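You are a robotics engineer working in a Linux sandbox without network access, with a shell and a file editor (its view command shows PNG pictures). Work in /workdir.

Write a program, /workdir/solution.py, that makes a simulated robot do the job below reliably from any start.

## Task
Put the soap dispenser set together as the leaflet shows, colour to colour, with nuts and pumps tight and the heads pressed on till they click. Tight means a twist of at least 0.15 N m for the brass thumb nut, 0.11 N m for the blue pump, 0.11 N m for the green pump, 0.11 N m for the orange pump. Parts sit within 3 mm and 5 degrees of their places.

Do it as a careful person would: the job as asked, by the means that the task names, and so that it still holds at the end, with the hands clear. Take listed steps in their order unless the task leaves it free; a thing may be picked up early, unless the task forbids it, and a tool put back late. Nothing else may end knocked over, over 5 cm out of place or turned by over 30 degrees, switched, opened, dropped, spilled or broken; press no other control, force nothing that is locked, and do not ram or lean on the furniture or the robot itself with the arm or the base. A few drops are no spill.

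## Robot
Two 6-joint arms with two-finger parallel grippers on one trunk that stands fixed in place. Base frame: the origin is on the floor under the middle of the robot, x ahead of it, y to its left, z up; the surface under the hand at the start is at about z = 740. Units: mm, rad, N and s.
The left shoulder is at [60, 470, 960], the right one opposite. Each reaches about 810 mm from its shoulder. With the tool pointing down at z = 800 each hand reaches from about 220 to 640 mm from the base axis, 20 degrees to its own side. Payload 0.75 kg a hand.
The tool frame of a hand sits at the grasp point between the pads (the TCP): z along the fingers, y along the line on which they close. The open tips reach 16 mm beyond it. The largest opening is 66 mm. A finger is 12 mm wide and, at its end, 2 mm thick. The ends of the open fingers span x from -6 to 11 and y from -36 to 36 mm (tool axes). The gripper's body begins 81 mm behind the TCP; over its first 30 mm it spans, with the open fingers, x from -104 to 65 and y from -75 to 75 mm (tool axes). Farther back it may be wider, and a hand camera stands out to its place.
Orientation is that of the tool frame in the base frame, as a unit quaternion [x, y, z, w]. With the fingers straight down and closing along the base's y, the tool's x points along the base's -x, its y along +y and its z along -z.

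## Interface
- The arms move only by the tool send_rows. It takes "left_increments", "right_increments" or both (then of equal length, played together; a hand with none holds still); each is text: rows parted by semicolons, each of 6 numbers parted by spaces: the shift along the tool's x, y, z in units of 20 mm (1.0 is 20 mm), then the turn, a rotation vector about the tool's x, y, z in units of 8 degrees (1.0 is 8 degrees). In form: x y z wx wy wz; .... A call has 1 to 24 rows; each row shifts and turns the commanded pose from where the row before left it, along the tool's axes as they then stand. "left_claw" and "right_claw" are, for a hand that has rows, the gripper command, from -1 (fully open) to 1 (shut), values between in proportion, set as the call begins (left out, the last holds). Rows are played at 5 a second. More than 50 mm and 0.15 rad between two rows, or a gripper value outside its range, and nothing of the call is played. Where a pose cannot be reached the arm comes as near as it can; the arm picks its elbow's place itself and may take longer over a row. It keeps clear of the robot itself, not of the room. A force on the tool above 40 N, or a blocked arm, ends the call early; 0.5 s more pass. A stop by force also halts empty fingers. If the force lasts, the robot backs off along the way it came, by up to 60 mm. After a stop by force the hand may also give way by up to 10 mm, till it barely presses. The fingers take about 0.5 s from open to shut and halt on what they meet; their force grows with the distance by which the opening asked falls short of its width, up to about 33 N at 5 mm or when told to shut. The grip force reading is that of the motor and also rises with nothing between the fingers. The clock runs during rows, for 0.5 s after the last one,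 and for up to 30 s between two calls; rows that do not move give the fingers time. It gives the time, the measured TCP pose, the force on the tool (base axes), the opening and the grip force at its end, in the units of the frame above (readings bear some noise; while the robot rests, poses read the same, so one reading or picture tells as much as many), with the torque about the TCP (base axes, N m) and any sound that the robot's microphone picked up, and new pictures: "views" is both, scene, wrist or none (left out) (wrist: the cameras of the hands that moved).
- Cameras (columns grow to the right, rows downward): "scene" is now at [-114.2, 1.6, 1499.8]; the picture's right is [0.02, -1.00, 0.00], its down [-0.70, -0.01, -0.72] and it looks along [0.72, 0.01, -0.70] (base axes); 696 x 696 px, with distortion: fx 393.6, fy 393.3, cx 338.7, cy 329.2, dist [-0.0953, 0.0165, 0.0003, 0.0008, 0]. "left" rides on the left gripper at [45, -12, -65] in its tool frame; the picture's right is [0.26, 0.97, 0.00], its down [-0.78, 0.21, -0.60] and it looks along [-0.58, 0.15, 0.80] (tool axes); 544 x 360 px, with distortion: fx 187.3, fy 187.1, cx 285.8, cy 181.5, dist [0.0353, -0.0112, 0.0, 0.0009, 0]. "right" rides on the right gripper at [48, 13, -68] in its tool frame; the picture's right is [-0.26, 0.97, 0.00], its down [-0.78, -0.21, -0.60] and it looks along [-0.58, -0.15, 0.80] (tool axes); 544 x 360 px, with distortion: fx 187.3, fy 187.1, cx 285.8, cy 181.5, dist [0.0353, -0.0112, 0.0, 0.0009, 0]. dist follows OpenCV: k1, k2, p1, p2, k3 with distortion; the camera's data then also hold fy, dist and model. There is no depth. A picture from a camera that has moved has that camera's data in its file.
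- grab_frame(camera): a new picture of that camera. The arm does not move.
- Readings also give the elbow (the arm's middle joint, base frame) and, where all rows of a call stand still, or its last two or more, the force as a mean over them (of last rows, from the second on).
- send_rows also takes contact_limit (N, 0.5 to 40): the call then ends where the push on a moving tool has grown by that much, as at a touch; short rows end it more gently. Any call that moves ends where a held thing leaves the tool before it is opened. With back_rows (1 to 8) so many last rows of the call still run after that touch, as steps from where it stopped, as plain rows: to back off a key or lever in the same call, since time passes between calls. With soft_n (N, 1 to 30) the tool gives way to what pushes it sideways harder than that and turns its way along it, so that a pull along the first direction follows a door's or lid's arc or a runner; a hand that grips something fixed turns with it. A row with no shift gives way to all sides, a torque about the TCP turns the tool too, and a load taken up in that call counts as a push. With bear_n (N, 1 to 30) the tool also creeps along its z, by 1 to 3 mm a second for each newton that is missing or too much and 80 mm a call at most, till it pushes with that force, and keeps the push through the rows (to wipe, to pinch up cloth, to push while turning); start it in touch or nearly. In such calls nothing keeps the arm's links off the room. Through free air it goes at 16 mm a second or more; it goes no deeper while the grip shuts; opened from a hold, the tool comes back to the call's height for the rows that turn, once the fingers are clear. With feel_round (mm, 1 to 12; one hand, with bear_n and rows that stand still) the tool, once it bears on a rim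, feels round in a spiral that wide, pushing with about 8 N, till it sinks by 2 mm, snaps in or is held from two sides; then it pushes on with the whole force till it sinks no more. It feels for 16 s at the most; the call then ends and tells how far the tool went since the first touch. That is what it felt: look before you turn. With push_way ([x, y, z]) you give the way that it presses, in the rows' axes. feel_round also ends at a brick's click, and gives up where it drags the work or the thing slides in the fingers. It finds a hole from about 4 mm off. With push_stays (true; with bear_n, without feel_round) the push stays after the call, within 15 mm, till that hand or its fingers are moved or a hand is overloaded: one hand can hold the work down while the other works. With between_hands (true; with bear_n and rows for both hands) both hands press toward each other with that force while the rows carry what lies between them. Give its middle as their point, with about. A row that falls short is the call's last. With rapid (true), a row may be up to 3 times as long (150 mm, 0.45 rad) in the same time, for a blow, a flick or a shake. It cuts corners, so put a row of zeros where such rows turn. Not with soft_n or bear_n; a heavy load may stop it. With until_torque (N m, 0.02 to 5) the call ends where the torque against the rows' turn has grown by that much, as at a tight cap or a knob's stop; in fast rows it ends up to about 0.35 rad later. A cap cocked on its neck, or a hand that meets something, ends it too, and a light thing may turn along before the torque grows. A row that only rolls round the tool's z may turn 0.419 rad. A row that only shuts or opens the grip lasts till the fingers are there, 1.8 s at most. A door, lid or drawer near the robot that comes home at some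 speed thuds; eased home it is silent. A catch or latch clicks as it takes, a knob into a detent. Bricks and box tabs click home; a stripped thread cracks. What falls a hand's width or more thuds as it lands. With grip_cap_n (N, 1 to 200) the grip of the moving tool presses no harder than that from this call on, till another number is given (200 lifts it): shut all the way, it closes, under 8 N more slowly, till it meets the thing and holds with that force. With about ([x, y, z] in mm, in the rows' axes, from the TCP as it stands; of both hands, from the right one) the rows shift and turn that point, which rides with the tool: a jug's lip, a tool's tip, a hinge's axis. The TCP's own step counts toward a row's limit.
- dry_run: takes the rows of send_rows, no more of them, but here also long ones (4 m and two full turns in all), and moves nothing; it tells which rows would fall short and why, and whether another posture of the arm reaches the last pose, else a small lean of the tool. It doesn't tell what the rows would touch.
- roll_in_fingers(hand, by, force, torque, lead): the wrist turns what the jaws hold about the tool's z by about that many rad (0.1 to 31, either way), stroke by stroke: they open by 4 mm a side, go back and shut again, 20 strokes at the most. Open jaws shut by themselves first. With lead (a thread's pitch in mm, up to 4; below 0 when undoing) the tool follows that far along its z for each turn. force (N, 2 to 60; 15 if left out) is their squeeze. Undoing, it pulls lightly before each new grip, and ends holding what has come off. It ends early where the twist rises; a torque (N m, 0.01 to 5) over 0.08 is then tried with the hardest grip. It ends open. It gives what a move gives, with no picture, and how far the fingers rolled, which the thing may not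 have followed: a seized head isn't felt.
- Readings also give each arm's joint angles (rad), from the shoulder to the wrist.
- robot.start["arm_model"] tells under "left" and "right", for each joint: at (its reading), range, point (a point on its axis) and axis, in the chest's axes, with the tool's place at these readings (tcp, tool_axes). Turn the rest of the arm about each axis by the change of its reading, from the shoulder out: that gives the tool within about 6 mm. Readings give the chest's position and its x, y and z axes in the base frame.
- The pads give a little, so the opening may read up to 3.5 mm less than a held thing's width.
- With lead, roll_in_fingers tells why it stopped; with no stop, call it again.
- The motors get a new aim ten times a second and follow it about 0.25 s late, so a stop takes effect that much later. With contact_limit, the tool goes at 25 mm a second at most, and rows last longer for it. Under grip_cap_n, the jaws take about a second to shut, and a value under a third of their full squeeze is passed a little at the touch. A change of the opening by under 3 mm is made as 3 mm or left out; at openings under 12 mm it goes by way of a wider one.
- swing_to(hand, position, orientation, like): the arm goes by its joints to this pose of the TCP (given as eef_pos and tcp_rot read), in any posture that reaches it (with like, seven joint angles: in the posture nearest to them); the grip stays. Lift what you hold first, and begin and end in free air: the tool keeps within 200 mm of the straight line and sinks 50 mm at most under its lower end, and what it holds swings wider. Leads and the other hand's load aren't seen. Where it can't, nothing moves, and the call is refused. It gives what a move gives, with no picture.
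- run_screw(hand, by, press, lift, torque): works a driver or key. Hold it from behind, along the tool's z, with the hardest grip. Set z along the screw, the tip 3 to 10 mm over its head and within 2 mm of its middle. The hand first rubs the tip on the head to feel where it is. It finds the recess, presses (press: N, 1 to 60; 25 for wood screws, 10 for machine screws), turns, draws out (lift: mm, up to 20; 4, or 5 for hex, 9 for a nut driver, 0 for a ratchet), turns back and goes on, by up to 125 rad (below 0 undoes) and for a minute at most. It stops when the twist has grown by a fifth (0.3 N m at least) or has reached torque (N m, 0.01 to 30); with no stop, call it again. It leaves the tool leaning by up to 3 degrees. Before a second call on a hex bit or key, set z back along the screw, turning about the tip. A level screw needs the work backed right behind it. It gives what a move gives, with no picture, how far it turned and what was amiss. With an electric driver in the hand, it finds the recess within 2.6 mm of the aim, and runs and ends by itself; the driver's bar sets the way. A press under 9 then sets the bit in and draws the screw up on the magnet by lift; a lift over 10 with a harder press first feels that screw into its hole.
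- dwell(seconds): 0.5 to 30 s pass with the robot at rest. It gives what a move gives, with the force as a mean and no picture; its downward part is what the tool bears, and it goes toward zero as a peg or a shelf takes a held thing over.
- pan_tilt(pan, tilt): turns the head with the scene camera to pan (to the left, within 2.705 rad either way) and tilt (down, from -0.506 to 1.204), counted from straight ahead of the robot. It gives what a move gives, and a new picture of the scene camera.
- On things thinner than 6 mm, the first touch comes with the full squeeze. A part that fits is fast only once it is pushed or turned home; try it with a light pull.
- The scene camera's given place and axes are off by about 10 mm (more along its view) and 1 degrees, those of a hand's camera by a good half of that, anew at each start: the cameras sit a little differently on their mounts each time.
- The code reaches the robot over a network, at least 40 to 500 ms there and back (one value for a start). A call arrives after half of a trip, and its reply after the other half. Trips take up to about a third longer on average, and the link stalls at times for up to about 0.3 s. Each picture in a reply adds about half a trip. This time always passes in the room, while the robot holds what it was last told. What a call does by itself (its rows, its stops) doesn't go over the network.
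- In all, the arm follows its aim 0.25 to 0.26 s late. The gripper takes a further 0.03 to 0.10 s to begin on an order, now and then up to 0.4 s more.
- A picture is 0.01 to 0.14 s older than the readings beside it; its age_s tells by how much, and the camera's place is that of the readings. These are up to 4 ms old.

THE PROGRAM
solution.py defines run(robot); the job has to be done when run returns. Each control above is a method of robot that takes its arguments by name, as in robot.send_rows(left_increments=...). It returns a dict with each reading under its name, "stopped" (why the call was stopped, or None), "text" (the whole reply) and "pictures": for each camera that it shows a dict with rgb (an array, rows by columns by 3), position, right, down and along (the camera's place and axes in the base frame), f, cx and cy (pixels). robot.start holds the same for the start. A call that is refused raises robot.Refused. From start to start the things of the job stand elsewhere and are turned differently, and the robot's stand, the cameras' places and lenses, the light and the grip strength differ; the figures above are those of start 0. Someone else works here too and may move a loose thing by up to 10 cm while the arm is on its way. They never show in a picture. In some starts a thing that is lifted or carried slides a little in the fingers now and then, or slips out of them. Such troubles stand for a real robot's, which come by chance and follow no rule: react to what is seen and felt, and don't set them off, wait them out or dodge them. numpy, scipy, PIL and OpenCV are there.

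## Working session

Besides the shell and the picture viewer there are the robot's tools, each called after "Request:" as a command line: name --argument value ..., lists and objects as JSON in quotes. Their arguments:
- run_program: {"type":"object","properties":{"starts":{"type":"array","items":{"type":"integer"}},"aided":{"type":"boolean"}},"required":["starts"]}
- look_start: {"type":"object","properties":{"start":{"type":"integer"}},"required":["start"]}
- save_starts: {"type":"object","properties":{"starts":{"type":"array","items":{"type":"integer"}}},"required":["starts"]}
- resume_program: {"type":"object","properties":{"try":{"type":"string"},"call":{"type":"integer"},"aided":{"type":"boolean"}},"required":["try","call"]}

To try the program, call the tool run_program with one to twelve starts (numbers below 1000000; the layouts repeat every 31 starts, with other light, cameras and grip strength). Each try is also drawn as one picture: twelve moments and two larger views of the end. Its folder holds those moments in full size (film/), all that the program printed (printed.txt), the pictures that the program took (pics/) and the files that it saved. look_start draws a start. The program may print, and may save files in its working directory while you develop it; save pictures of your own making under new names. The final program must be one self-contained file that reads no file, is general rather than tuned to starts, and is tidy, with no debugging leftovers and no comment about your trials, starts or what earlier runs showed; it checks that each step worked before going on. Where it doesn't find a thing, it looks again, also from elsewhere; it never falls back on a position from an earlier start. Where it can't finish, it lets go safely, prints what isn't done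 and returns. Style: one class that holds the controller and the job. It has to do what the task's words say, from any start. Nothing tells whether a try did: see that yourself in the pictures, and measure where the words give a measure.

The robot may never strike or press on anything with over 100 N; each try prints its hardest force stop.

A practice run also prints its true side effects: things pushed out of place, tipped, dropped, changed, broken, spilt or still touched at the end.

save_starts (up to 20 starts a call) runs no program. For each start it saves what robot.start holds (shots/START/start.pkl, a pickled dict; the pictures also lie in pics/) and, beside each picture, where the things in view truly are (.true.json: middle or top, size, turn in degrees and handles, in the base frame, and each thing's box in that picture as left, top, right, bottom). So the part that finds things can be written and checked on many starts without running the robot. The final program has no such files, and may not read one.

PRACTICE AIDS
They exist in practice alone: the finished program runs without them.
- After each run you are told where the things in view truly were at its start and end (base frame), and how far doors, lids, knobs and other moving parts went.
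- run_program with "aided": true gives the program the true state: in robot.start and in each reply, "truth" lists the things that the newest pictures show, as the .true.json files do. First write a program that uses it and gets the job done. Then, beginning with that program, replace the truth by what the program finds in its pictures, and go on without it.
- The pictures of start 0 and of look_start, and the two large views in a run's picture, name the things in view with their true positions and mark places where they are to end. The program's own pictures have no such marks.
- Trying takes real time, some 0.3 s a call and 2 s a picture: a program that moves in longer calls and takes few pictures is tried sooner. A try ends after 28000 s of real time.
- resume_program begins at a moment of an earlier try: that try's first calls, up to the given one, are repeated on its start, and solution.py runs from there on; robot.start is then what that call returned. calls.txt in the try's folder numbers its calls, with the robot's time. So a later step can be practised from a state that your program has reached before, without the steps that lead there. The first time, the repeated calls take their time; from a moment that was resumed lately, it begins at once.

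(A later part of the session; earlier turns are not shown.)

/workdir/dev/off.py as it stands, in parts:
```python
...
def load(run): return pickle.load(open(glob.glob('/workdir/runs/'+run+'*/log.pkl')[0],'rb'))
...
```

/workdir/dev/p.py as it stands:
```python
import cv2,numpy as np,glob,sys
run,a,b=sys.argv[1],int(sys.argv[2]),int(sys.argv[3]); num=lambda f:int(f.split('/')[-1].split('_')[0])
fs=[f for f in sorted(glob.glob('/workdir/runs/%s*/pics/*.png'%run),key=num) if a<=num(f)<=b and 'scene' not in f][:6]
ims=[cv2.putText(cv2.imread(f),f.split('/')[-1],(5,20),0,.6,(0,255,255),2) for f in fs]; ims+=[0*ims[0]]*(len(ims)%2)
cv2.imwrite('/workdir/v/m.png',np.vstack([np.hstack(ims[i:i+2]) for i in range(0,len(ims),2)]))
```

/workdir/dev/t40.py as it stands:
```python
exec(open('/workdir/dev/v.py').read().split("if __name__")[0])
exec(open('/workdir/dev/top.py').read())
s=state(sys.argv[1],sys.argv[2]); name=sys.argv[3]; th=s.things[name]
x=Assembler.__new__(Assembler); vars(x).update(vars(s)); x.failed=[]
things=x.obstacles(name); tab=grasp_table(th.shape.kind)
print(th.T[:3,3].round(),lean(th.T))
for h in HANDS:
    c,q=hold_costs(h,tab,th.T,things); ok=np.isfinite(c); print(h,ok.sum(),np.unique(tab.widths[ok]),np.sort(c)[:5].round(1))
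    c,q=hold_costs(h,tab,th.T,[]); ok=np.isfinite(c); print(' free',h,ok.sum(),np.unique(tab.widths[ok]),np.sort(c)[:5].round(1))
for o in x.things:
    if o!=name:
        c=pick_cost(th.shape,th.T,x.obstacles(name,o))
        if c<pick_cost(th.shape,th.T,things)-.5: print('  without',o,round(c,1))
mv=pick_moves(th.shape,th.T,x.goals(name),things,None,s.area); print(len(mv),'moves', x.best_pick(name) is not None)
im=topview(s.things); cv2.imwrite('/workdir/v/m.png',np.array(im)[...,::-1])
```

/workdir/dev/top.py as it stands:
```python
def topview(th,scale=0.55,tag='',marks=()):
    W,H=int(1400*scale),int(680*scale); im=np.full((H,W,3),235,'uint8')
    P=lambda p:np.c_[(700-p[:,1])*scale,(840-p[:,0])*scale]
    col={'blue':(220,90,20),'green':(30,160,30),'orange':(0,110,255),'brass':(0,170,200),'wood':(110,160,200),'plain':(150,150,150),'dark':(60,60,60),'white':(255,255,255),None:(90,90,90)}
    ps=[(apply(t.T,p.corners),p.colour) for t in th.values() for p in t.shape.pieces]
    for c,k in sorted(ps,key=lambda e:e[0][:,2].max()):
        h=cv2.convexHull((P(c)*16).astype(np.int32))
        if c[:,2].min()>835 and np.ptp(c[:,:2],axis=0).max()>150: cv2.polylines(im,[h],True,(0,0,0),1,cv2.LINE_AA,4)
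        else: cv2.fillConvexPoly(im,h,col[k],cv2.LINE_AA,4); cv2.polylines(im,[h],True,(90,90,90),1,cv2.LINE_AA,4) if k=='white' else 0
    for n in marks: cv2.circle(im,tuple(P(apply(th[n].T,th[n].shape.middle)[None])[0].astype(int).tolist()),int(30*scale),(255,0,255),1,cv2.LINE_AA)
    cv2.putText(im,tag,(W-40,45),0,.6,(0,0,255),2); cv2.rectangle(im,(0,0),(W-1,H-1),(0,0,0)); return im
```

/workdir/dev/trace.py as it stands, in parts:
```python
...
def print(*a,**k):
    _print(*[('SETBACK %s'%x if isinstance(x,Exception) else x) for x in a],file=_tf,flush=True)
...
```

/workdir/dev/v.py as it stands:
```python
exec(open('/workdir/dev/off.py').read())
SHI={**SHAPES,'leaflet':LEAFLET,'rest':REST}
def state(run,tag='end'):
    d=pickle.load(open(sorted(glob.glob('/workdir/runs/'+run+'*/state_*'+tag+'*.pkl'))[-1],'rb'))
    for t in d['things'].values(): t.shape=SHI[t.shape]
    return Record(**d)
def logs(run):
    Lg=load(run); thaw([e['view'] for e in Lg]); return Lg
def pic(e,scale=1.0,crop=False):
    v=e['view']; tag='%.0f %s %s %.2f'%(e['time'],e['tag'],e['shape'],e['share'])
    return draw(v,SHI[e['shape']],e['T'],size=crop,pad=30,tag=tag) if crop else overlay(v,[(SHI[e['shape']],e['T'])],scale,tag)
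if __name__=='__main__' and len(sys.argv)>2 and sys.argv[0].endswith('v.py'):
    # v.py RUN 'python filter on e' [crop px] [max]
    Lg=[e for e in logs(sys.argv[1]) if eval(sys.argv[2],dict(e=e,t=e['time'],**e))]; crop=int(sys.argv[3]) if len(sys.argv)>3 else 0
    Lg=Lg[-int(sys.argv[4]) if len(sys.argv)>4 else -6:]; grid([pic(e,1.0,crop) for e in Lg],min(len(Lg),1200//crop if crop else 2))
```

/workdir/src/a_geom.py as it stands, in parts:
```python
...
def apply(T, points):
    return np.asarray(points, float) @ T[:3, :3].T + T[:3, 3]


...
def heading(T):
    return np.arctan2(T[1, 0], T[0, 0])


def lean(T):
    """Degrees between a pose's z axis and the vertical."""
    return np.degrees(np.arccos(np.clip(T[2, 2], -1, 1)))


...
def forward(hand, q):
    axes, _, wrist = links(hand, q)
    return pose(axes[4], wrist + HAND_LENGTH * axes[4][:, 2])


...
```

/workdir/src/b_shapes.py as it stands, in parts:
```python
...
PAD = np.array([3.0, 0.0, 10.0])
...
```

View /workdir/v/m.png

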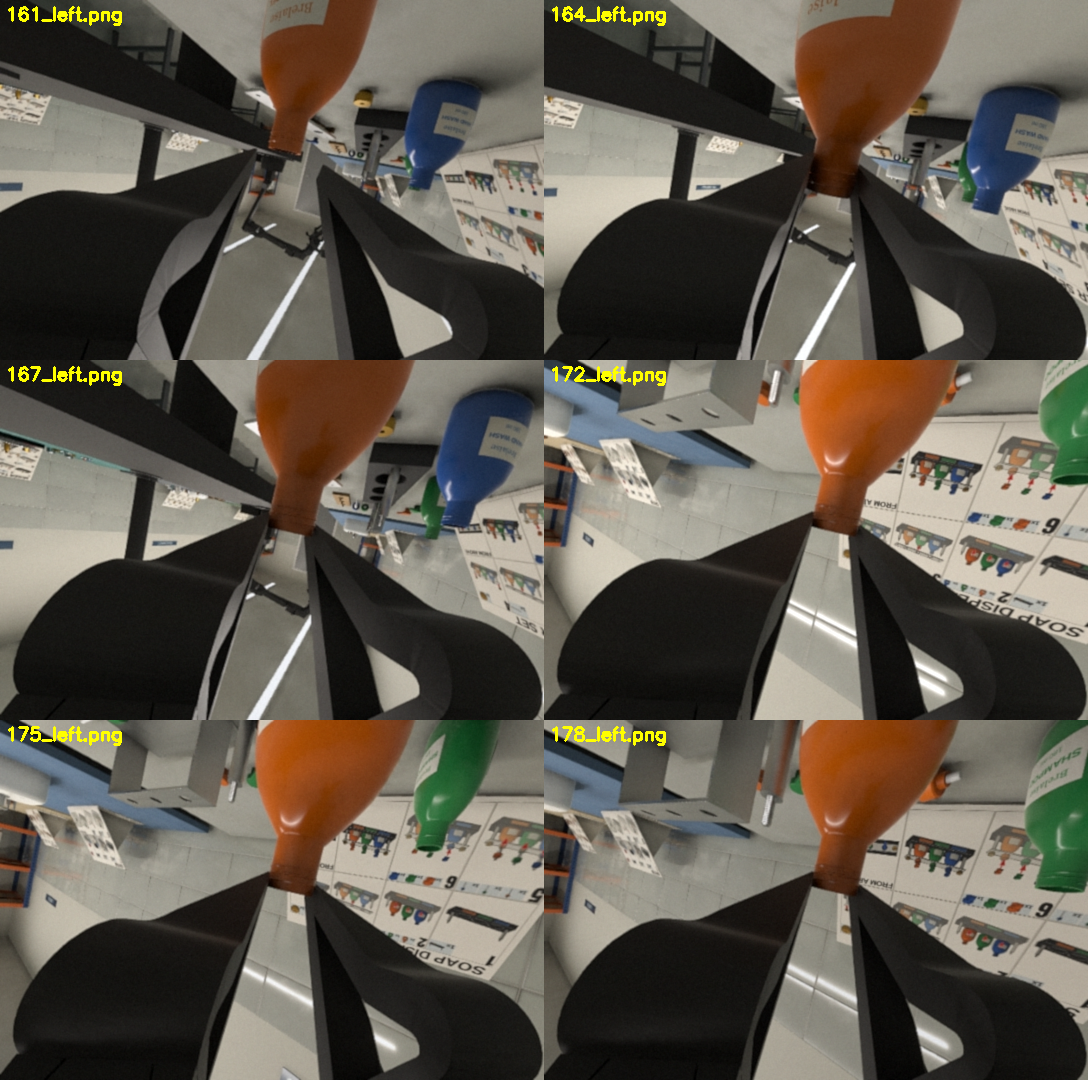

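```bash
cd /workdir && dev/w.sh 061_start121 325 620 | cut -c1-130 | head -70; cat dev/w.sh
```

```text
 332  refit neck bar 0.85/0.1 d [ 0.8  0.9 -0.3] err [ 4.4  5.  -2.1] l0/0
 334  refit neck bar 0.85/0.1 d [-0.  -0.3  0.5] err [ 4.4  4.7 -1.6] l1/0
 334  refit rest 0.71/-0.8 d [ 0.5 -1.2 -0.2] err [ 4.9  4.5 -0.6] l0/0
 339 grip 0.77/0.1 gap 41.4 d [-0.5 -0.  -0.1] [-0.  0.  0.] err [ 4.9  5.  -1.3] l1/0
 344 grip 0.48/0.1 gap 41.2 d [-2.1 -1.8 -2.1] [-1. 12. -2.] err [5.7 6.8 8.1] l12/1
 344 LAY_DOWN right right c8 w42 tilt45 e1.61
 351  grip 0.60/0.2 gap 41.2 d [4.  2.3 7.4] [-6. 27.  1.] err [ 4.8  6.9 -1. ] l28/13
SETBACK the neck bar has slipped in the fingers
 351 RECOVER
 362 LAY_DOWN right
 364  grip 0.45/0.1 gap 41.2 d [-4.  -5.3 -1.4] [13.  0.  2.] err [10.2  9.9  1.9] l39/1
SETBACK the neck bar has slipped in the fingers
 364 RECOVER
 368 LAY_DOWN right
 369  grip 0.51/0.1 gap 41.2 d [-1.8  3.2 -0.9] [-3. -1.  9.] err [ 7.3 10.5  3.5] l39/1
 381  SEARCH neck bar
 421   found neck bar [ 4.3  4.7 -0.2] l0/0
 421 REACH_FOR neck bar right c5 w42 tilt39 e1.53
 428  refit neck bar 0.83/0.0 d [ 0.5  0.3 -1.5] err [ 4.8  5.  -1.6] l0/0
 430  refit neck bar 0.83/0.1 d [-0.1 -0.1  0.3] err [ 4.7  4.8 -1.3] l1/0
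 430  refit rest 0.70/-0.9 d [ 0.8 -0.1  0.2] err [ 5.7  4.4 -0.4] l0/0
 434 grip 0.87/0.1 gap 41.4 d [-1.1 -0.1  0.7] [-0.  0.  0.] err [ 4.6  5.1 -1.1] l1/0
 439 grip 0.61/-0.0 gap 41.4 d [-0.4 -3.8  4.2] [ 4. 16.  4.] err [ 7.3  8.6 -5.2] l16/1
 439 LAY_DOWN right
 446  grip 0.63/-0.1 gap 41.4 d [-0.3  0.5  0. ] [0. 0. 1.] err [ 8.1  7.8 -3.9] l16/1
 453  SEARCH neck bar
 493   found neck bar [ 4.   5.1 -0.7] l0/0
 493 REACH_FOR neck bar right c5 w42 tilt21 e1.24
 498  refit neck bar 0.86/0.1 d [ 0.5  0.6 -1.5] err [ 4.4  5.8 -2.2] l0/0
 500  refit neck bar 0.88/0.1 d [ 0.  -0.2  0.4] err [ 4.5  5.6 -1.8] l1/0
 500  refit rest 0.70/-0.8 d [ 0.3  1.2 -0.1] err [ 5.   5.6 -0.5] l0/0
 505 grip 0.80/0.1 gap 41.4 d [-0.1 -0.  -0.3] [-0.  0.  0.] err [ 5.2  4.7 -1.4] l1/0
 508 grip 0.82/0.2 gap 41.4 d [ 0.  -0.1  0.1] [ 0. -0. -0.] err [ 4.3  5.5 -1.7] l1/2
 508 SEAT neck bar right c4 w42 tilt21 e0.73
 512  grip 0.61/0.2 gap 41.4 d [-1.   2.5 -1.2] [-2. 28. -2.] err [1.8 9.4 1.6] l28/1
SETBACK the neck bar has slipped in the fingers
 512 RECOVER
 520 LAY_DOWN right right c11 w42 tilt49 e1.66
 524  grip 0.62/0.1 gap 41.4 d [ 0.5 -9.5  0.5] [7. 4. 4.] err [11.6  5.2 -0.9] l4/23
SETBACK the neck bar has slipped in the fingers
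 524 RECOVER
 530 LAY_DOWN right
 534  grip 0.73/0.0 gap 41.4 d [-6.1  2.   0.3] [ 3. 13.  4.] err [10.5 12.3  0.4] l46/5
SETBACK the neck bar has slipped in the fingers
 534 RECOVER
 542 LAY_DOWN right
 547  grip 0.73/-0.0 gap 41.4 d [-0.  -0.2  0. ] [-0. -0.  0.] err [10.7 12.  -0.3] l46/5
 554  SEARCH neck bar
 592   found neck bar [4.  3.8 0. ] l0/0
 592 REACH_FOR neck bar left c6 w42 tilt18 e1.44
 603  refit neck bar 0.97/0.1 d [ 0.4  0.7 -0.4] err [ 4.4  4.5 -0.4] l0/0
 605  refit neck bar 0.99/0.1 d [ 0.2 -0.   0. ] err [ 4.5  4.5 -0.4] l0/0
 605  refit rest 0.46/-0.3 d [0. 0. 0.] err [ 6.   6.6 -0.5] l0/0
 609 grip 0.88/0.0 gap 41.4 d [-1.  -0.   0.2] [-0. -0. -0.] err [ 4.6  4.3 -0.3] l0/0
 612 grip 0.87/0.1 gap 41.4 d [-0.  0.  0.] [ 0.  0. -0.] err [ 4.9  4.3 -0.5] l0/0
 612 SEAT neck bar left c3 w42 tilt18 e0.76
 615  grip 0.80/0.2 gap 41.4 d [-0.1  0.   0.2] [-0. -0.  0.] err [ 5.8  5.9 -0.5] l1/1
 615  PEEK left stand
 618   grip 0.75/0.2 gap 41.4 d [ 0.  -0.  -0.1] [-0.  0. -0.] err [ 4.6  6.7 -0.7] l1/1
 620  refit stand 0.78/-0.0 d [0.8 1.  0.2] err [ 5.1  7.2 -0.2] l0/0
#!/bin/bash
# w.sh RUN_START t0 t1 [width]
awk -v a=$2 -v b=$3 '/^ *[0-9]+ /{t=$1} t>=a && t<=b' /workdir/runs/$1*/trace.txt | cut -c1-${4:-140}
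```

```bash
cd /workdir && for x in "117 1880 1895" "118 1868 1880" "105 2005 2016" "121 975 990" "122 975 992" "105 900 945" "105 1150 1175" "105 2395 2404" "105 2630 2700"; do set -- $x; echo "=== $1"; dev/w.sh 061_start$1 $2 $3 125 | grep -v "turn -1[0-9][0-9]/" | head -16; done
```

```text
=== 117
1884  turn -3/-46 0.15 gap 29.1/19 [-2.  2. 87.] yaw 64.0 tilt 2 stand [468.0, 150.0] -90.0 -96.0
1887  LEAVE left orange pump
1891   refit stand 0.70/0.6 d [-3.  -5.   1.9] err [ 7.  -6.4 -1.5] l0/0
1891   refit orange pump 0.27/-0.5 d [0. 0. 0.] err [  2.8 -11.   -2.7] l0/2
SETBACK the orange pump doesn't seem to sit right
1891 RECOVER
1894  SEARCH stand
=== 118
1870  turn -1/-46 0.15 gap 29.6/12 [-1.5  0.  89. ] yaw 75.0 tilt 0 stand [519.0, 51.0] -89.0 85.0
1872  LEAVE right orange pump
1877   refit stand 0.78/-0.0 d [-1.5 -0.  -1.3] err [  4.5 -14.5   0.5] l0/0
1877   refit orange pump 0.86/-0.1 d [-0.6 -0.7 -1.1] err [ 3.3 -2.6 -0.7] l1/0
SETBACK the orange pump doesn't seem to sit right
1877 RECOVER
1879  SEARCH stand
=== 105
2007  turn -14/-46 0.15 gap 29.2/20 [-1.  -0.1 86. ] yaw 65.0 tilt 0 stand [463.0, 99.0] -92.0 81.0
2009  LEAVE right orange pump
2013   refit stand 0.83/-0.2 d [-0.3  1.3  0.7] err [ -5.4 -18.3   0.6] l0/0
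2013   refit orange pump 0.87/0.0 d [-0.3 -0.7 -2.1] err [-5.5 -4.1 -2.6] l0/0
SETBACK the orange pump doesn't seem to sit right
2013 RECOVER
2015  SEARCH stand
=== 121
 978  turn -34/-46 0.2 gap 24.6/33 [  1.5  -0.  122. ] yaw 165.0 tilt 0 stand [467.0, 2.0] -89.0 
 980  LEAVE left left nut
 984   refit stand 0.69/-0.2 d [ 0.7  0.5 -0.1] err [ 5.   6.2 -0.4] l0/0
 984   refit left nut 0.86/0.6 d [-0.  -1.1 -2.1] err [ 3.8  6.4 -2.9] l2/0
 984 DONE left nut [  1.5  -0.  122. ] yaw 165.0 tilt 0 stand [467.0, 2.0] -89.0 bottle  real 1182
 984 REACH_FOR right nut left c6 w24 tilt50 e1.08
 988  refit right nut 0.00/0.0 d [0. 0. 0.] err [59.6 -3.8 -1.1] l0/0
SETBACK the right nut isn't as it was
 988 RECOVER
=== 122
 976   refit stand 0.87/-0.2 d [ 0.2 -1.  -0.8] err [ 1.9 -0.4 -0.3] l0/0
 976   refit left nut 0.82/0.5 d [ 0.1  0.5 -2.4] err [ 3.2 -0.2 -3. ] l1/0
 976 DONE left nut [ -1.   0. 122.] yaw 118.0 tilt 0 stand [467.0, 1.0] -90.0 bottle  real 1156
 976 REACH_FOR right nut right c3 w24 tilt20 e1.00
 987  refit right nut 0.85/-0.1 d [ 0.3  0.3 -0. ] err [ 1.8 -0.6  0.3] l0/0
 990  refit right nut 0.44/-0.0 d [ 0.  0. -0.] err [ 43.9 -82.6   0.2] l0/0
SETBACK the right nut isn't as it was
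 990 RECOVER
 992  SEARCH right nut
=== 105
 905  refit right nut 0.84/0.2 d [ 0.4 -0.1 -0.2] err [-5.5 -4.2 -0.5] l0/0
 907  refit right nut 0.90/0.2 d [ 0.2 -0.2 -0.6] err [-5.4 -4.3 -1.1] l0/0
 907  refit stand 0.80/0.1 d [ 0.7 -0.2  0.5] err [-4.7 -5.6 -0.1] l0/0
 907  refit peg board 0.82/-0.7 d [ 0.3 -0.4 -1.9] err [-6.5 -4.4 -1.6] l0/0
 907  refit green pump 0.91/0.1 d [ 0.5  1.2 -0.1] err [-4.5 -4.3 -1.7] l87/88
 907  refit rest 0.00/0.0 d [0. 0. 0.] err [-4.8 -3.2 -0.8] l0/0
 912 grip 0.73/0.5 gap 23.9 d [-0.4 -0.3 -0.5] [-0.  1.  0.] err [-5.9 -4.1 -1.5] l1/0
 917 grip 0.80/0.5 gap 23.9 d [ 0.1 -0.  -0.1] [0. 0. 0.] err [-6.3 -3.6 -0.4] l1/0
 917 SEAT right nut right c1 w24 tilt16 e1.14
 920  grip 0.78/0.5 gap 23.9 d [0.  0.1 0. ] [-0. -0.  0.] err [-6.2 -4.7 -0.5] l1/2
 920  refit stand 0.61/-0.3 d [-0.1  0.4  0.6] err [-4.5 -5.2  0.6] l0/0
 922  grip 0.78/0.5 gap 23.9 d [-0.1 -0.   0.1] [0. 0. 0.] err [-5.4 -4.7 -1. ] l0/2
 922  refit stand 0.66/-0.3 d [ 0.1 -0.3 -0.7] err [-4.7 -5.8 -0.1] l0/0
 925  peck [-2.7  1.7  5.1]
 930  peck [-1.4  0.7 -0.4]
 933  LEAVE right right nut
=== 105
1164   refit stand 0.76/-0.1 d [-0.1 -0.6  0.1] err [-4.9 -5.8  0.2] l0/0
1164   refit right nut 0.89/0.0 d [-0.   0.4 -0.9] err [-6.3 -5.  -0.3] l2/0
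1164   found right nut [-6.1 -5.2  0.6] l0/0
1164 TIGHTEN right nut
1164  REACH_FOR right nut right c5 w24 tilt0 e0.61 turn-189
1172   refit stand 0.67/0.3 d [ 2.9  3.7 -0.3] err [-1.8 -2.2 -0.1] l0/0
1172   refit right nut 0.84/0.3 d [ 0.2 -0.1 -0.8] err [-2.9 -1.8 -0.8] l0/0
SETBACK the right arm stopped: stopped in row 17 (right hand): the held thing left the tool; the commanded pose is now the me
=== 105
2402  refit blue head 0.30/-1.3 d [0. 0. 0.] err [-4.6 -5.9  0.7] l90/72
SETBACK the blue head isn't as it was
2402 RECOVER
=== 105
2639  refit green head 0.80/-1.2 d [ 1.7 -1.6 -0.4] err [-6.4 -4.7 -0.7] l0/180
2642  refit green head 0.78/-1.2 d [-0.1  0.1 -0.7] err [-6.6 -4.7 -1.3] l0/180
2642  refit peg board 0.68/-1.2 d [0.6 2.1 0.2] err [-6.4 -2.6 -1.4] l0/0
2642  refit orange head 0.83/0.6 d [ 1.2 -0.9 -1.5] err [-7.8 -4.1  2.5] l0/0
2648 grip 0.00/0.0 gap 14.9 d [ 0. -0. -0.] [0. 0. 0.] err [-8.6 -5.7 -2.3] l0/179
SETBACK the green head isn't in the fingers
2648 RECOVER
2655  SEARCH green head
2670   found green head [-8.9 -4.  -3.7] l0/180
2670 REACH_FOR green head right c8 w26 tilt0 e2.39
2680  refit green head 0.78/-0.9 d [-0.5  0.8 -0.3] err [-9.3 -2.9 -4. ] l0/180
2682  refit green head 0.83/-0.9 d [ 0.   0.1 -0.6] err [-9.3 -2.8 -4.5] l0/180
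2682  refit peg board 0.91/0.6 d [-0.2  0.5  1.5] err [-6.7 -2.1  0.1] l0/0
2682  refit orange head 0.85/-0.3 d [-0.7 -0.4 -0.3] err [-8.2 -4.7  2.2] l0/0
2686 grip 0.70/0.0 gap 24.4 d [-1.3 -0.5  7. ] [2. 5. 1.] err [ -8.9  -3.4 -12.4] l5/180
2692 grip 0.76/0.1 gap 24.4 d [-0.1 -0.   0.4] [ 0. -0. -0.] err [ -7.9  -3.6 -13.3] l5/180
```

```bash
cd /workdir && dev/w.sh 061_start105 2692 2900 125 | grep -v "turn -1[0-9][0-9]/" | head -60; grep -E "DONE|DRAG|MAKE_WAY" runs/061_start105/trace.txt | cut -c1-130; dev/w.sh 061_start105 933 1000 125 | head -20
```

```text
2692 grip 0.76/0.1 gap 24.4 d [-0.1 -0.   0.4] [ 0. -0. -0.] err [ -7.9  -3.6 -13.3] l5/180
2692 LAY_DOWN right right c6 w26 tilt24 e0.98
2700  grip 0.76/0.3 gap 24.4 d [-0.2 -0.  -0. ] [ 0.  0. -0.] err [  0.1   0.6 -14.3] l29/155
2708  SEARCH green head
2748   found green head [-4.6 -4.6 -0.6] l180/180
2748 REACH_FOR green head left c17 w16 tilt50 e2.19
2764  refit green head 0.84/-0.5 d [ 0.1  0.4 -0. ] err [-4.3 -4.3 -0.7] l179/180
2766  refit green head 0.89/-0.5 d [-0.3 -0.3  0. ] err [-4.4 -4.5 -0.7] l179/180
2766  refit rest 0.41/-0.1 d [0. 0. 0.] err [-4.8 -3.2 -0.8] l0/0
2770 grip 0.58/-1.2 gap 15.7 d [-0.2  0.1 -0.4] [-1.  1.  0.] err [-4.2 -5.  -1.4] l177/175
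2774 grip 0.79/-1.1 gap 15.7 d [-0.  -0.  -0.5] [-0.  0.  0.] err [-4.8 -5.4 -1. ] l177/175
2774 LAY_DOWN left
2779  grip 0.79/-1.2 gap 15.7 d [ 0.1 -0.1 -0.6] [-0.  0.  0.] err [-4.7 -3.5 -0.7] l178/175
2787  SEARCH green head
2823   found green head [-5.1 -4.7 -0.1] l180/180
2823 REACH_FOR green head left c20 w16 tilt50 e2.21
2837  refit green head 0.84/-0.6 d [-0.3  0.6 -0.2] err [-5.4 -4.  -0.4] l180/180
2839  refit green head 0.90/-0.6 d [-0.4 -0.2  0.1] err [-5.5 -4.2 -0.4] l179/180
2839  refit rest 0.42/0.3 d [0. 0. 0.] err [-4.8 -3.2 -0.8] l0/0
2844 grip 0.64/-1.0 gap 15.7 d [-0.8 -0.7  0.3] [-3. -0.  1.] err [-5.1 -4.3 -0.4] l177/179
2848 grip 0.82/-1.0 gap 15.6 d [ 0.4  0.  -0.7] [ 0. -0. -0.] err [-5.8 -4.1 -0.7] l177/179
2848 LAY_DOWN left left c16 w16 tilt40 e1.76
2856  grip 0.86/-1.1 gap 15.6 d [-0.   0.   0.9] [0. 0. 0.] err [-3.2 -5.4  1.6] l90/90
2866  SEARCH green head
2884   found green head [-3.8 -4.2  0.3] l90/90
2884 REACH_FOR green head left c10 w6 tilt2 e2.38
2895  refit green head 0.81/-0.2 d [0.7 0.1 0.1] err [-3.1 -3.9  0.4] l90/90
2897  refit green head 0.88/-0.3 d [-0.   0.1 -0.4] err [-3.1 -3.9  0. ] l90/90
 196 MAKE_WAY green pump
 263 MAKE_WAY green pump
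 263  DRAG pump holder right c1 w4 tilt45 e1.73
 488 DONE orange bottle [ 0.  0. 70.] yaw 179.0 tilt 0 stand [468.0, 100.0] -90.0 bottle 89.0 real 535
 521 DONE green bottle [ 0.  1. 70.] yaw 177.0 tilt 0 stand [468.0, 100.0] -90.0 bottle 87.0 real 573
 554 DONE blue bottle [ 0.  0. 70.] yaw 182.0 tilt 0 stand [468.0, 100.0] -90.0 bottle 92.0 real 618
 594 DONE neck bar [  0.  -1. 110.] yaw 0.0 tilt 0 stand [468.0, 100.0] -90.0 bottle  real 666
 896 DONE left nut [  0.   0. 122.] yaw 90.0 tilt 0 stand [469.0, 100.0] -90.0 bottle  real 1036
1337 DONE right nut [ -1.   -0.1 122. ] yaw 22.0 tilt 0 stand [462.0, 98.0] -92.0 bottle  real 1513
1637 DONE blue pump [-0.   1.1 86. ] yaw 110.0 tilt 0 stand [463.0, 98.0] -92.0 bottle 83.0 real 1817
1817 DONE green pump [ 0. -1. 86.] yaw 104.0 tilt 0 stand [463.0, 99.0] -92.0 bottle 82.0 real 2018
2094 DONE orange pump [-1.  -0.1 87. ] yaw 65.0 tilt 0 stand [463.0, 99.0] -92.0 bottle 82.0 real 2273
2173 MAKE_WAY blue head
2173  DRAG stand left c4 w13 tilt80 e1.50
2248 MAKE_WAY blue head
2248  DRAG stand left c4 w13 tilt80 e1.26
2318 MAKE_WAY blue head
2318  DRAG stand left c5 w13 tilt80 e1.72
2628 DONE blue head [-11.8  -0.6 154. ] yaw 0.0 tilt 2 stand [490.0, 101.0] -102.0 bottle 79.0 real 2794
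3014 DONE green head [-11.2  -0.3 153. ] yaw 0.0 tilt 1 stand [490.0, 101.0] -102.0 bottle 77.0 real 3179
3106 DONE orange head [-11.5  -0.3 153. ] yaw -1.0 tilt 1 stand [490.0, 101.0] -102.0 bottle 76.0 real 3303
3109  DRAG pump holder right c2 w4 tilt45 e2.44
 933  LEAVE right right nut
 937   refit stand 0.63/-0.6 d [-0.4 -0.7 -0. ] err [-3.9 -5.2 -0.1] l0/0
 937   refit right nut 0.85/0.2 d [-0.   1.8 -2.5] err [-4.3 -4.5 -2.5] l0/0
 937 TIGHTEN right nut
 937  REACH_FOR right nut right c5 w24 tilt10 e0.61 turn-180
 942   refit stand 0.66/-0.1 d [ 2.5  4.4 -0.4] err [-1.3 -0.6 -0.5] l0/0
 942   refit right nut 0.84/0.3 d [ 0.1 -0.7 -2. ] err [-2.1 -0.3 -1.8] l0/0
SETBACK the fingers miss the right nut
```

```bash
cd /workdir && awk '$2>936 && $2<960' runs/061_start105/calls.txt | tr '\n' ';'; echo; awk '$2>1164 && $2<1200' runs/061_start105/calls.txt | tr '\n' ';'; echo; dev/w.sh 061_start105 942 960 220; dev/w.sh 061_start105 1172 1240 220 | head -20; ls runs/061_start105/pics | grep png | tr '\n' ' ' | cut -c2200-3600
```

```text
505 936.5 s send_rows;506 937.4 s send_rows;507 939.3 s send_rows;508 941.2 s swing_to;509 942.1 s send_rows;510 944.3 s send_rows;511 945.2 s send_rows;512 946.0 s send_rows;513 947.0 s send_rows;514 948.0 s send_rows;515 949.1 s send_rows;516 951.2 s send_rows;
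618 1167.2 s send_rows;619 1169.0 s swing_to;620 1170.8 s swing_to;621 1171.7 s send_rows;622 1173.9 s send_rows;623 1174.8 s send_rows;624 1176.5 s send_rows;625 1178.4 s send_rows;626 1185.2 s send_rows;627 1186.5 s send_rows;628 1187.8 s send_rows;629 1188.7 s swing_to;630 1190.4 s send_rows;631 1192.0 s send_rows;632 1194.3 s swing_to;633 1196.5 s swing_to;634 1197.3 s send_rows;635 1199.5 s send_rows;
 942   refit stand 0.66/-0.1 d [ 2.5  4.4 -0.4] err [-1.3 -0.6 -0.5] l0/0
 942   refit right nut 0.84/0.3 d [ 0.1 -0.7 -2. ] err [-2.1 -0.3 -1.8] l0/0
SETBACK the fingers miss the right nut
1172   refit stand 0.67/0.3 d [ 2.9  3.7 -0.3] err [-1.8 -2.2 -0.1] l0/0
1172   refit right nut 0.84/0.3 d [ 0.2 -0.1 -0.8] err [-2.9 -1.8 -0.8] l0/0
SETBACK the right arm stopped: stopped in row 17 (right hand): the held thing left the tool; the commanded pose is now the measured one
1185 RECOVER
1190 TIGHTEN right nut
1190  REACH_FOR right nut right c5 w24 tilt0 e0.63 turn-189
1197   refit stand 0.78/0.2 d [-0.   1.  -0.4] err [-2.8 -2.6 -1.4] l0/0
1197   refit right nut 0.68/0.5 d [-0.2 -0.3  0.4] err [-3.9 -2.4 -0.8] l0/0
 1432_left.png 1438_left.png 1440_left.png 1443_left.png 1445_left.png 1452_left.png 1460_left.png 1467_left.png 146_right.png 1476_left.png 1481_left.png 1483_left.png 1486_left.png 148_right.png 1493_left.png 1496_left.png 1498_left.png 1501_left.png 1503_left.png 1506_left.png 1508_left.png 1510_left.png 1515_left.png 1519_right.png 151_right.png 1521_right.png 1526_right.png 1535_right.png 1537_right.png 1539_right.png 1541_right.png 1543_right.png 1546_right.png 1548_right.png 1551_right.png 1553_right.png 1556_right.png 1568_left.png 1570_left.png 1572_left.png 1574_left.png 1576_left.png 1582_right.png 1584_right.png 1586_right.png 1588_right.png 158_left.png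 1590_right.png 1597_left.png 1599_left.png 1602_left.png 1604_left.png 1606_left.png 160_left.png 1614_left.png 1616_left.png 1619_left.png 1621_left.png 1623_left.png 1629_right.png 162_left.png 1631_right.png 1633_right.png 1635_right.png 1637_right.png 1643_left.png 1645_left.png 1648_left.png 1650_left.png 1655_left.png 165_left.png 1664_left.png 1666_left.png 1668_left.png 1670_left.png 1672_left.png 1675_left.png 1677_left.png 167_left.png 1680_left.png 1682_left.png 1686_left.png 1688_left.png 1695_left.png 1704_left.png 1709_left.png 1711_left.png 1715_left.png 1722_left.png 1725_left.png 1727_left.png 1731_left.png 1733_left.png 1736_left.png 1738_left.png 173_right.png 1740_left.png 1745_left.png 1751_right
```

```bash
cd /workdir && python - <<'EOF'
import glob,json
fs=sorted(glob.glob('runs/061_start105/pics/*right.json'),key=lambda f:int(f.split('/')[-1].split('_')[0]))
for f in fs:
    n=int(f.split('/')[-1].split('_')[0])
    if 520<n<600 or 670<n<730:
        d=json.load(open(f)); print(n,d['position'],d['along'])
EOF
head -5 runs/061_start105/calls.txt
```

```text
540 [315.2, 20.7, 885.3] [0.6905, -0.3526, -0.6315]
542 [311.4, 13.6, 861.0] [0.7309, -0.2714, -0.6262]
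545 [323.2, 11.2, 817.9] [0.7378, -0.2576, -0.6239]
547 [322.8, 8.2, 946.7] [0.7367, -0.2592, -0.6245]
549 [415.3, -82.8, 979.0] [0.6254, 0.5462, -0.5573]
551 [415.9, -82.9, 946.5] [0.6178, 0.5411, -0.5705]
560 [404.1, -91.4, 1004.7] [0.6261, 0.5385, -0.5638]
563 [498.8, -96.1, 987.8] [-0.3452, 0.6508, -0.6761]
568 [496.6, -84.9, 947.2] [-0.3521, 0.6492, -0.6742]
574 [493.7, -88.8, 943.2] [-0.3431, 0.6537, -0.6745]
581 [493.6, -90.9, 943.7] [-0.344, 0.6538, -0.6739]
587 [491.5, -91.1, 942.7] [-0.3447, 0.6546, -0.6728]
593 [491.5, -91.0, 942.5] [-0.3443, 0.6554, -0.6722]
671 [456.4, -31.6, 1033.2] [0.374, -0.2491, -0.8933]
673 [430.3, -103.5, 995.1] [0.4713, -0.0391, -0.8812]
675 [288.8, -153.0, 993.9] [0.4765, 0.0396, -0.8783]
679 [439.9, -84.6, 993.8] [0.248, 0.5865, -0.7711]
681 [439.8, -79.2, 944.0] [0.2781, 0.5721, -0.7716]
692 [498.0, -64.0, 989.9] [-0.4889, 0.3434, -0.802]
697 [498.0, -64.4, 946.3] [-0.4834, 0.3512, -0.8019]
704 [498.6, -65.8, 949.3] [-0.4795, 0.347, -0.806]
710 [496.1, -65.9, 949.3] [-0.4806, 0.3467, -0.8056]
716 [495.0, -66.5, 948.1] [-0.4799, 0.3475, -0.8056]
723 [494.6, -66.2, 947.8] [-0.4822, 0.3465, -0.8046]
729 [495.3, -66.5, 946.5] [-0.4811, 0.3457, -0.8056]
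1 1.0 s send_rows
2 2.5 s swing_to
3 4.0 s swing_to
4 5.1 s send_rows
5 6.7 s swing_to
```

```bash
cd /workdir && grep -A6 "fingers miss" runs/061_start105/trace.txt | cut -c1-150; python dev/p.py 061_start105 595 640; ls runs/061_start105/pics | grep png | awk -F_ '$1>590 && $1<671' | sort -n | tr '\n' ' '
```

```text
SETBACK the fingers miss the right nut
1067 RECOVER
1072  SEARCH stand
1121   found stand [-4.6 -5.2  0.1] l0/0
1121  SEARCH right nut
1164   refit stand 0.76/-0.1 d [-0.1 -0.6  0.1] err [-4.9 -5.8  0.2] l0/0
1164   refit right nut 0.89/0.0 d [-0.   0.4 -0.9] err [-6.3 -5.  -0.3] l2/0
593_right.png 600_right.png 606_right.png 618_left.png 620_left.png 622_left.png 626_left.png 629_left.png 634_right.png 639_right.png 641_right.png 643_right.png 645_right.png 651_left.png 653_left.png 656_left.png 658_left.png 660_left.png 667_right.png 669_right.png 
```

```bash
cd /workdir && python dev/p.py 061_start105 574 606; awk '$2>1020 && $2<1070' runs/061_start105/calls.txt | tr '\n' ';'
```

```text
537 1023.7 s send_rows;538 1024.6 s send_rows;539 1025.7 s send_rows;540 1027.6 s send_rows;541 1036.1 s send_rows;542 1037.3 s send_rows;543 1042.8 s send_rows;544 1043.7 s send_rows;545 1045.0 s send_rows;546 1047.6 s send_rows;547 1054.9 s send_rows;548 1056.2 s send_rows;549 1061.8 s send_rows;550 1062.7 s send_rows;551 1064.0 s send_rows;552 1067.2 s send_rows;553 1068.4 s send_rows;554 1069.7 s send_rows;
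```

View /workdir/v/m.png

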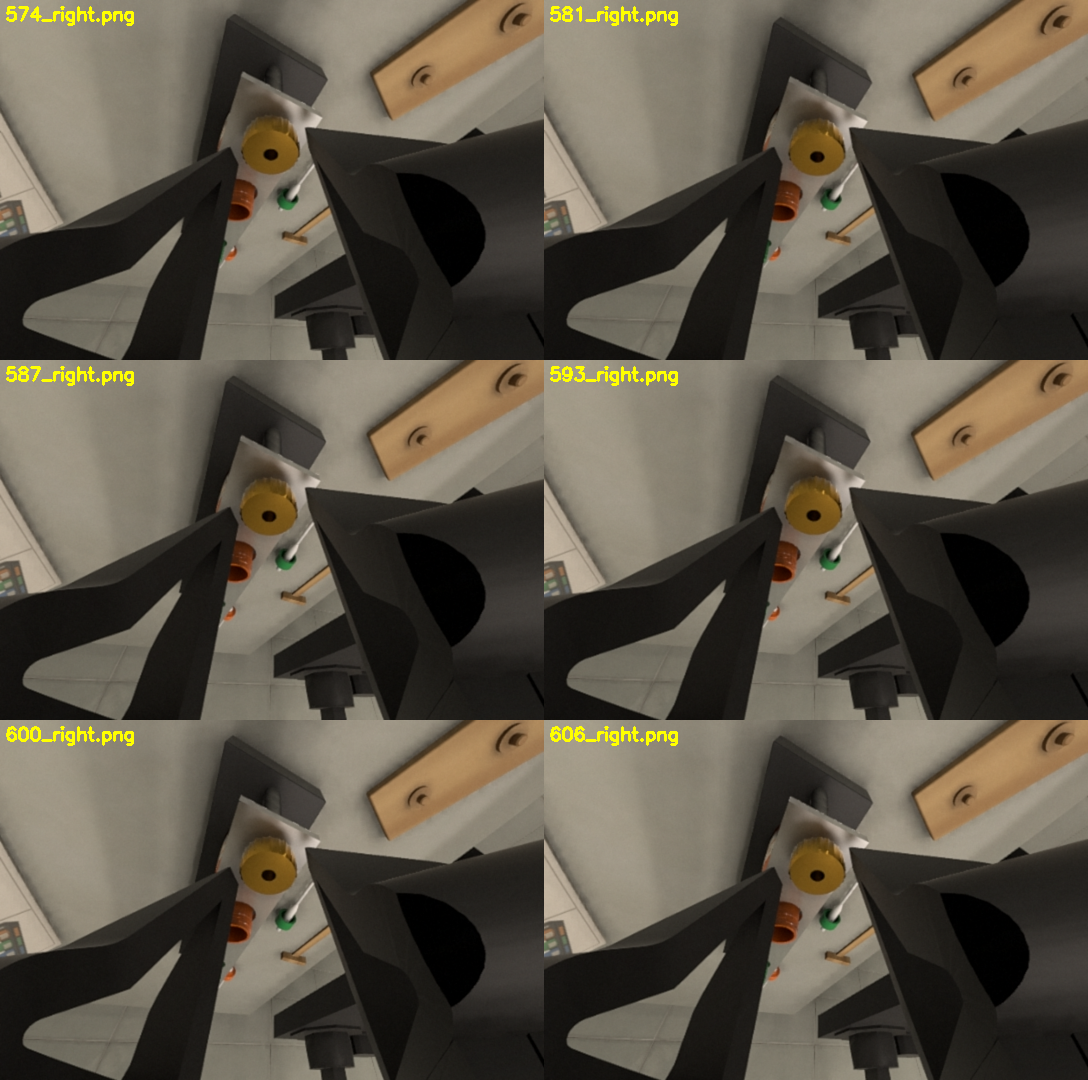

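```bash
cd /workdir && ls runs/061_start105 | grep -E "state_01[01]"; cat > /tmp/q.py <<'EOF'
exec(open('/workdir/dev/v.py').read().split("if __name__")[0])
for tag in ('01067','01185'):
    s=state('061_start105',tag); a=s.arms['right']
    T=forward('right',a.goal); print('pad',apply(T,PAD),'lean',lean(T),'q',a.goal,'nut',s.things['right nut'].T[:3,3],'stand',s.things['stand'].T[:3,3],np.degrees(heading(s.things['stand'].T)),s.sunk['right nut'], 'home',apply(s.homes['stand'],(0,-143,0)))
    print(np.degrees(a.offset), forward('right',a.aim+a.offset)[:3,3]-T[:3,3])
EOF
python /tmp/q.py; python - <<'EOF'
import json
for n in (568,574,581,587,593,600,606,681,697,704,710,716):
    try: d=json.load(open('/workdir/runs/061_start105/pics/%d_right.json'%n)); print(n,d['position'])
    except Exception as e: print(n,e)
EOF
ls runs/061_start105/film | head -20; cat runs/061_start105/printed.txt | head
```

```text
state_01067.2_recover.pkl
state_01185.2_recover.pkl
pad [459.32 -48.35 868.49] lean 169.99999999999997 q [ 0.76  0.95  0.66  0.17  1.53 -1.53] nut [458.35 -48.33 856.49] stand [462.25  94.   739.93] -1.748587187435259 2.9937044795585512 home [462.21 -48.41 739.9 ]
[-0.46  0.19 -0.01 -0.17  2.69  2.47] [ 1.53  3.38 25.19]
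pad [457.99 -47.5  877.47] lean 179.34515971838567 q [0.81 0.94 0.63 0.   1.56 1.57] nut [459.02 -47.17 855.67] stand [462.82  95.44 739.3 ] -1.772845575717555 2.9937044795585512 home [462.21 -48.41 739.9 ]
[-0.46  0.19 -0.01 -0.17  2.69  2.47] [ 2.32  2.14 17.67]
568 [496.6, -84.9, 947.2]
574 [493.7, -88.8, 943.2]
581 [493.6, -90.9, 943.7]
587 [491.5, -91.1, 942.7]
593 [491.5, -91.0, 942.5]
600 [491.1, -91.2, 942.1]
606 [490.5, -91.1, 941.7]
681 [439.8, -79.2, 944.0]
697 [498.0, -64.4, 946.3]
704 [498.6, -65.8, 949.3]
710 [496.1, -65.9, 949.3]
716 [495.0, -66.5, 948.1]
00_0s.png
01_69s.png
02_151s.png
03_271s.png
04_517s.png
05_790s.png
06_1091s.png
07_1499s.png
08_2047s.png
09_2393s.png
10_2796s.png
11_3154s.png
12 done; real 3341
```

```bash
cd /workdir && grep -E "REACH_FOR|LAY_DOWN|found|MAKE|DRAG" runs/061_start105/trace.txt | awk '$1<460 || ($1>2090 && $1<2640)' | cut -c1-110; python dev/t40.py 061_start105 fit_blue_head "blue head"
```

```text
 196 MAKE_WAY green pump
 263   found green pump [-6.5 -6.1  0.4] l89/88
 263 MAKE_WAY green pump
 263  DRAG pump holder right c1 w4 tilt45 e1.73
 263   REACH_FOR pump holder right c1 w4 tilt45 e1.73
 309    found pump holder [-8.2 -4.7  1.1] l0/0
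 309 REACH_FOR green pump right c12 w30 tilt37 e1.06
 331 LAY_DOWN right right c9 w30 tilt37 e1.05
 385   found green pump [-4.7 -5.2 -1.5] l89/88
 385 REACH_FOR orange pump left c13 w12 tilt23 e0.88
 412 LAY_DOWN left left c8 w12 tilt7 e2.11
 444   found orange pump [-3.9 -4.7  0.6] l90/88
 444 REACH_FOR orange bottle left c1 w22 tilt29 e2.27
2094   found orange pump [-6.  -4.6 -2.2] l0/0
2094 REACH_FOR blue head right c7 w26 tilt0 e1.15
2114 LAY_DOWN right right c6 w26 tilt29 e1.13
2173   found blue head [-4.6 -5.9  0.7] l90/72
2173 MAKE_WAY blue head
2173  DRAG stand left c4 w13 tilt80 e1.50
2173   REACH_FOR stand left c4 w13 tilt80 e1.50
2248    found stand [-4.5 -5.6 -0.5] l0/0
2248 MAKE_WAY blue head
2248  DRAG stand left c4 w13 tilt80 e1.26
2248   REACH_FOR stand left c4 w13 tilt80 e1.26
2318    found stand [-4.8 -5.1  0.2] l0/0
2318 MAKE_WAY blue head
2318  DRAG stand left c5 w13 tilt80 e1.72
2318   REACH_FOR stand left c5 w13 tilt80 e1.72
2388    found stand [-4.9 -4.7 -0.5] l0/0
2388 REACH_FOR blue head left c18 w16 tilt20 e1.24
2440   found blue head [-4.8 -5.6  1.4] l90/72
2440 REACH_FOR blue head left c11 w6 tilt2 e1.53
2570  REACH_FOR blue head left c2 w26 tilt0 e1.03 turn11
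2596  REACH_FOR blue head left c2 w26 tilt0 e1.05 turn76
2628 REACH_FOR green head right c7 w26 tilt0 e2.41
[ 564. -288.  741.] 0.11784712724050501
left 0 [] [inf inf inf inf inf]
 free left 0 [] [inf inf inf inf inf]
right 323 [10 26 48] [0.7 0.7 0.7 0.8 0.8]
 free right 658 [10 26 48] [0.7 0.7 0.7 0.8 0.8]
120 moves True
```

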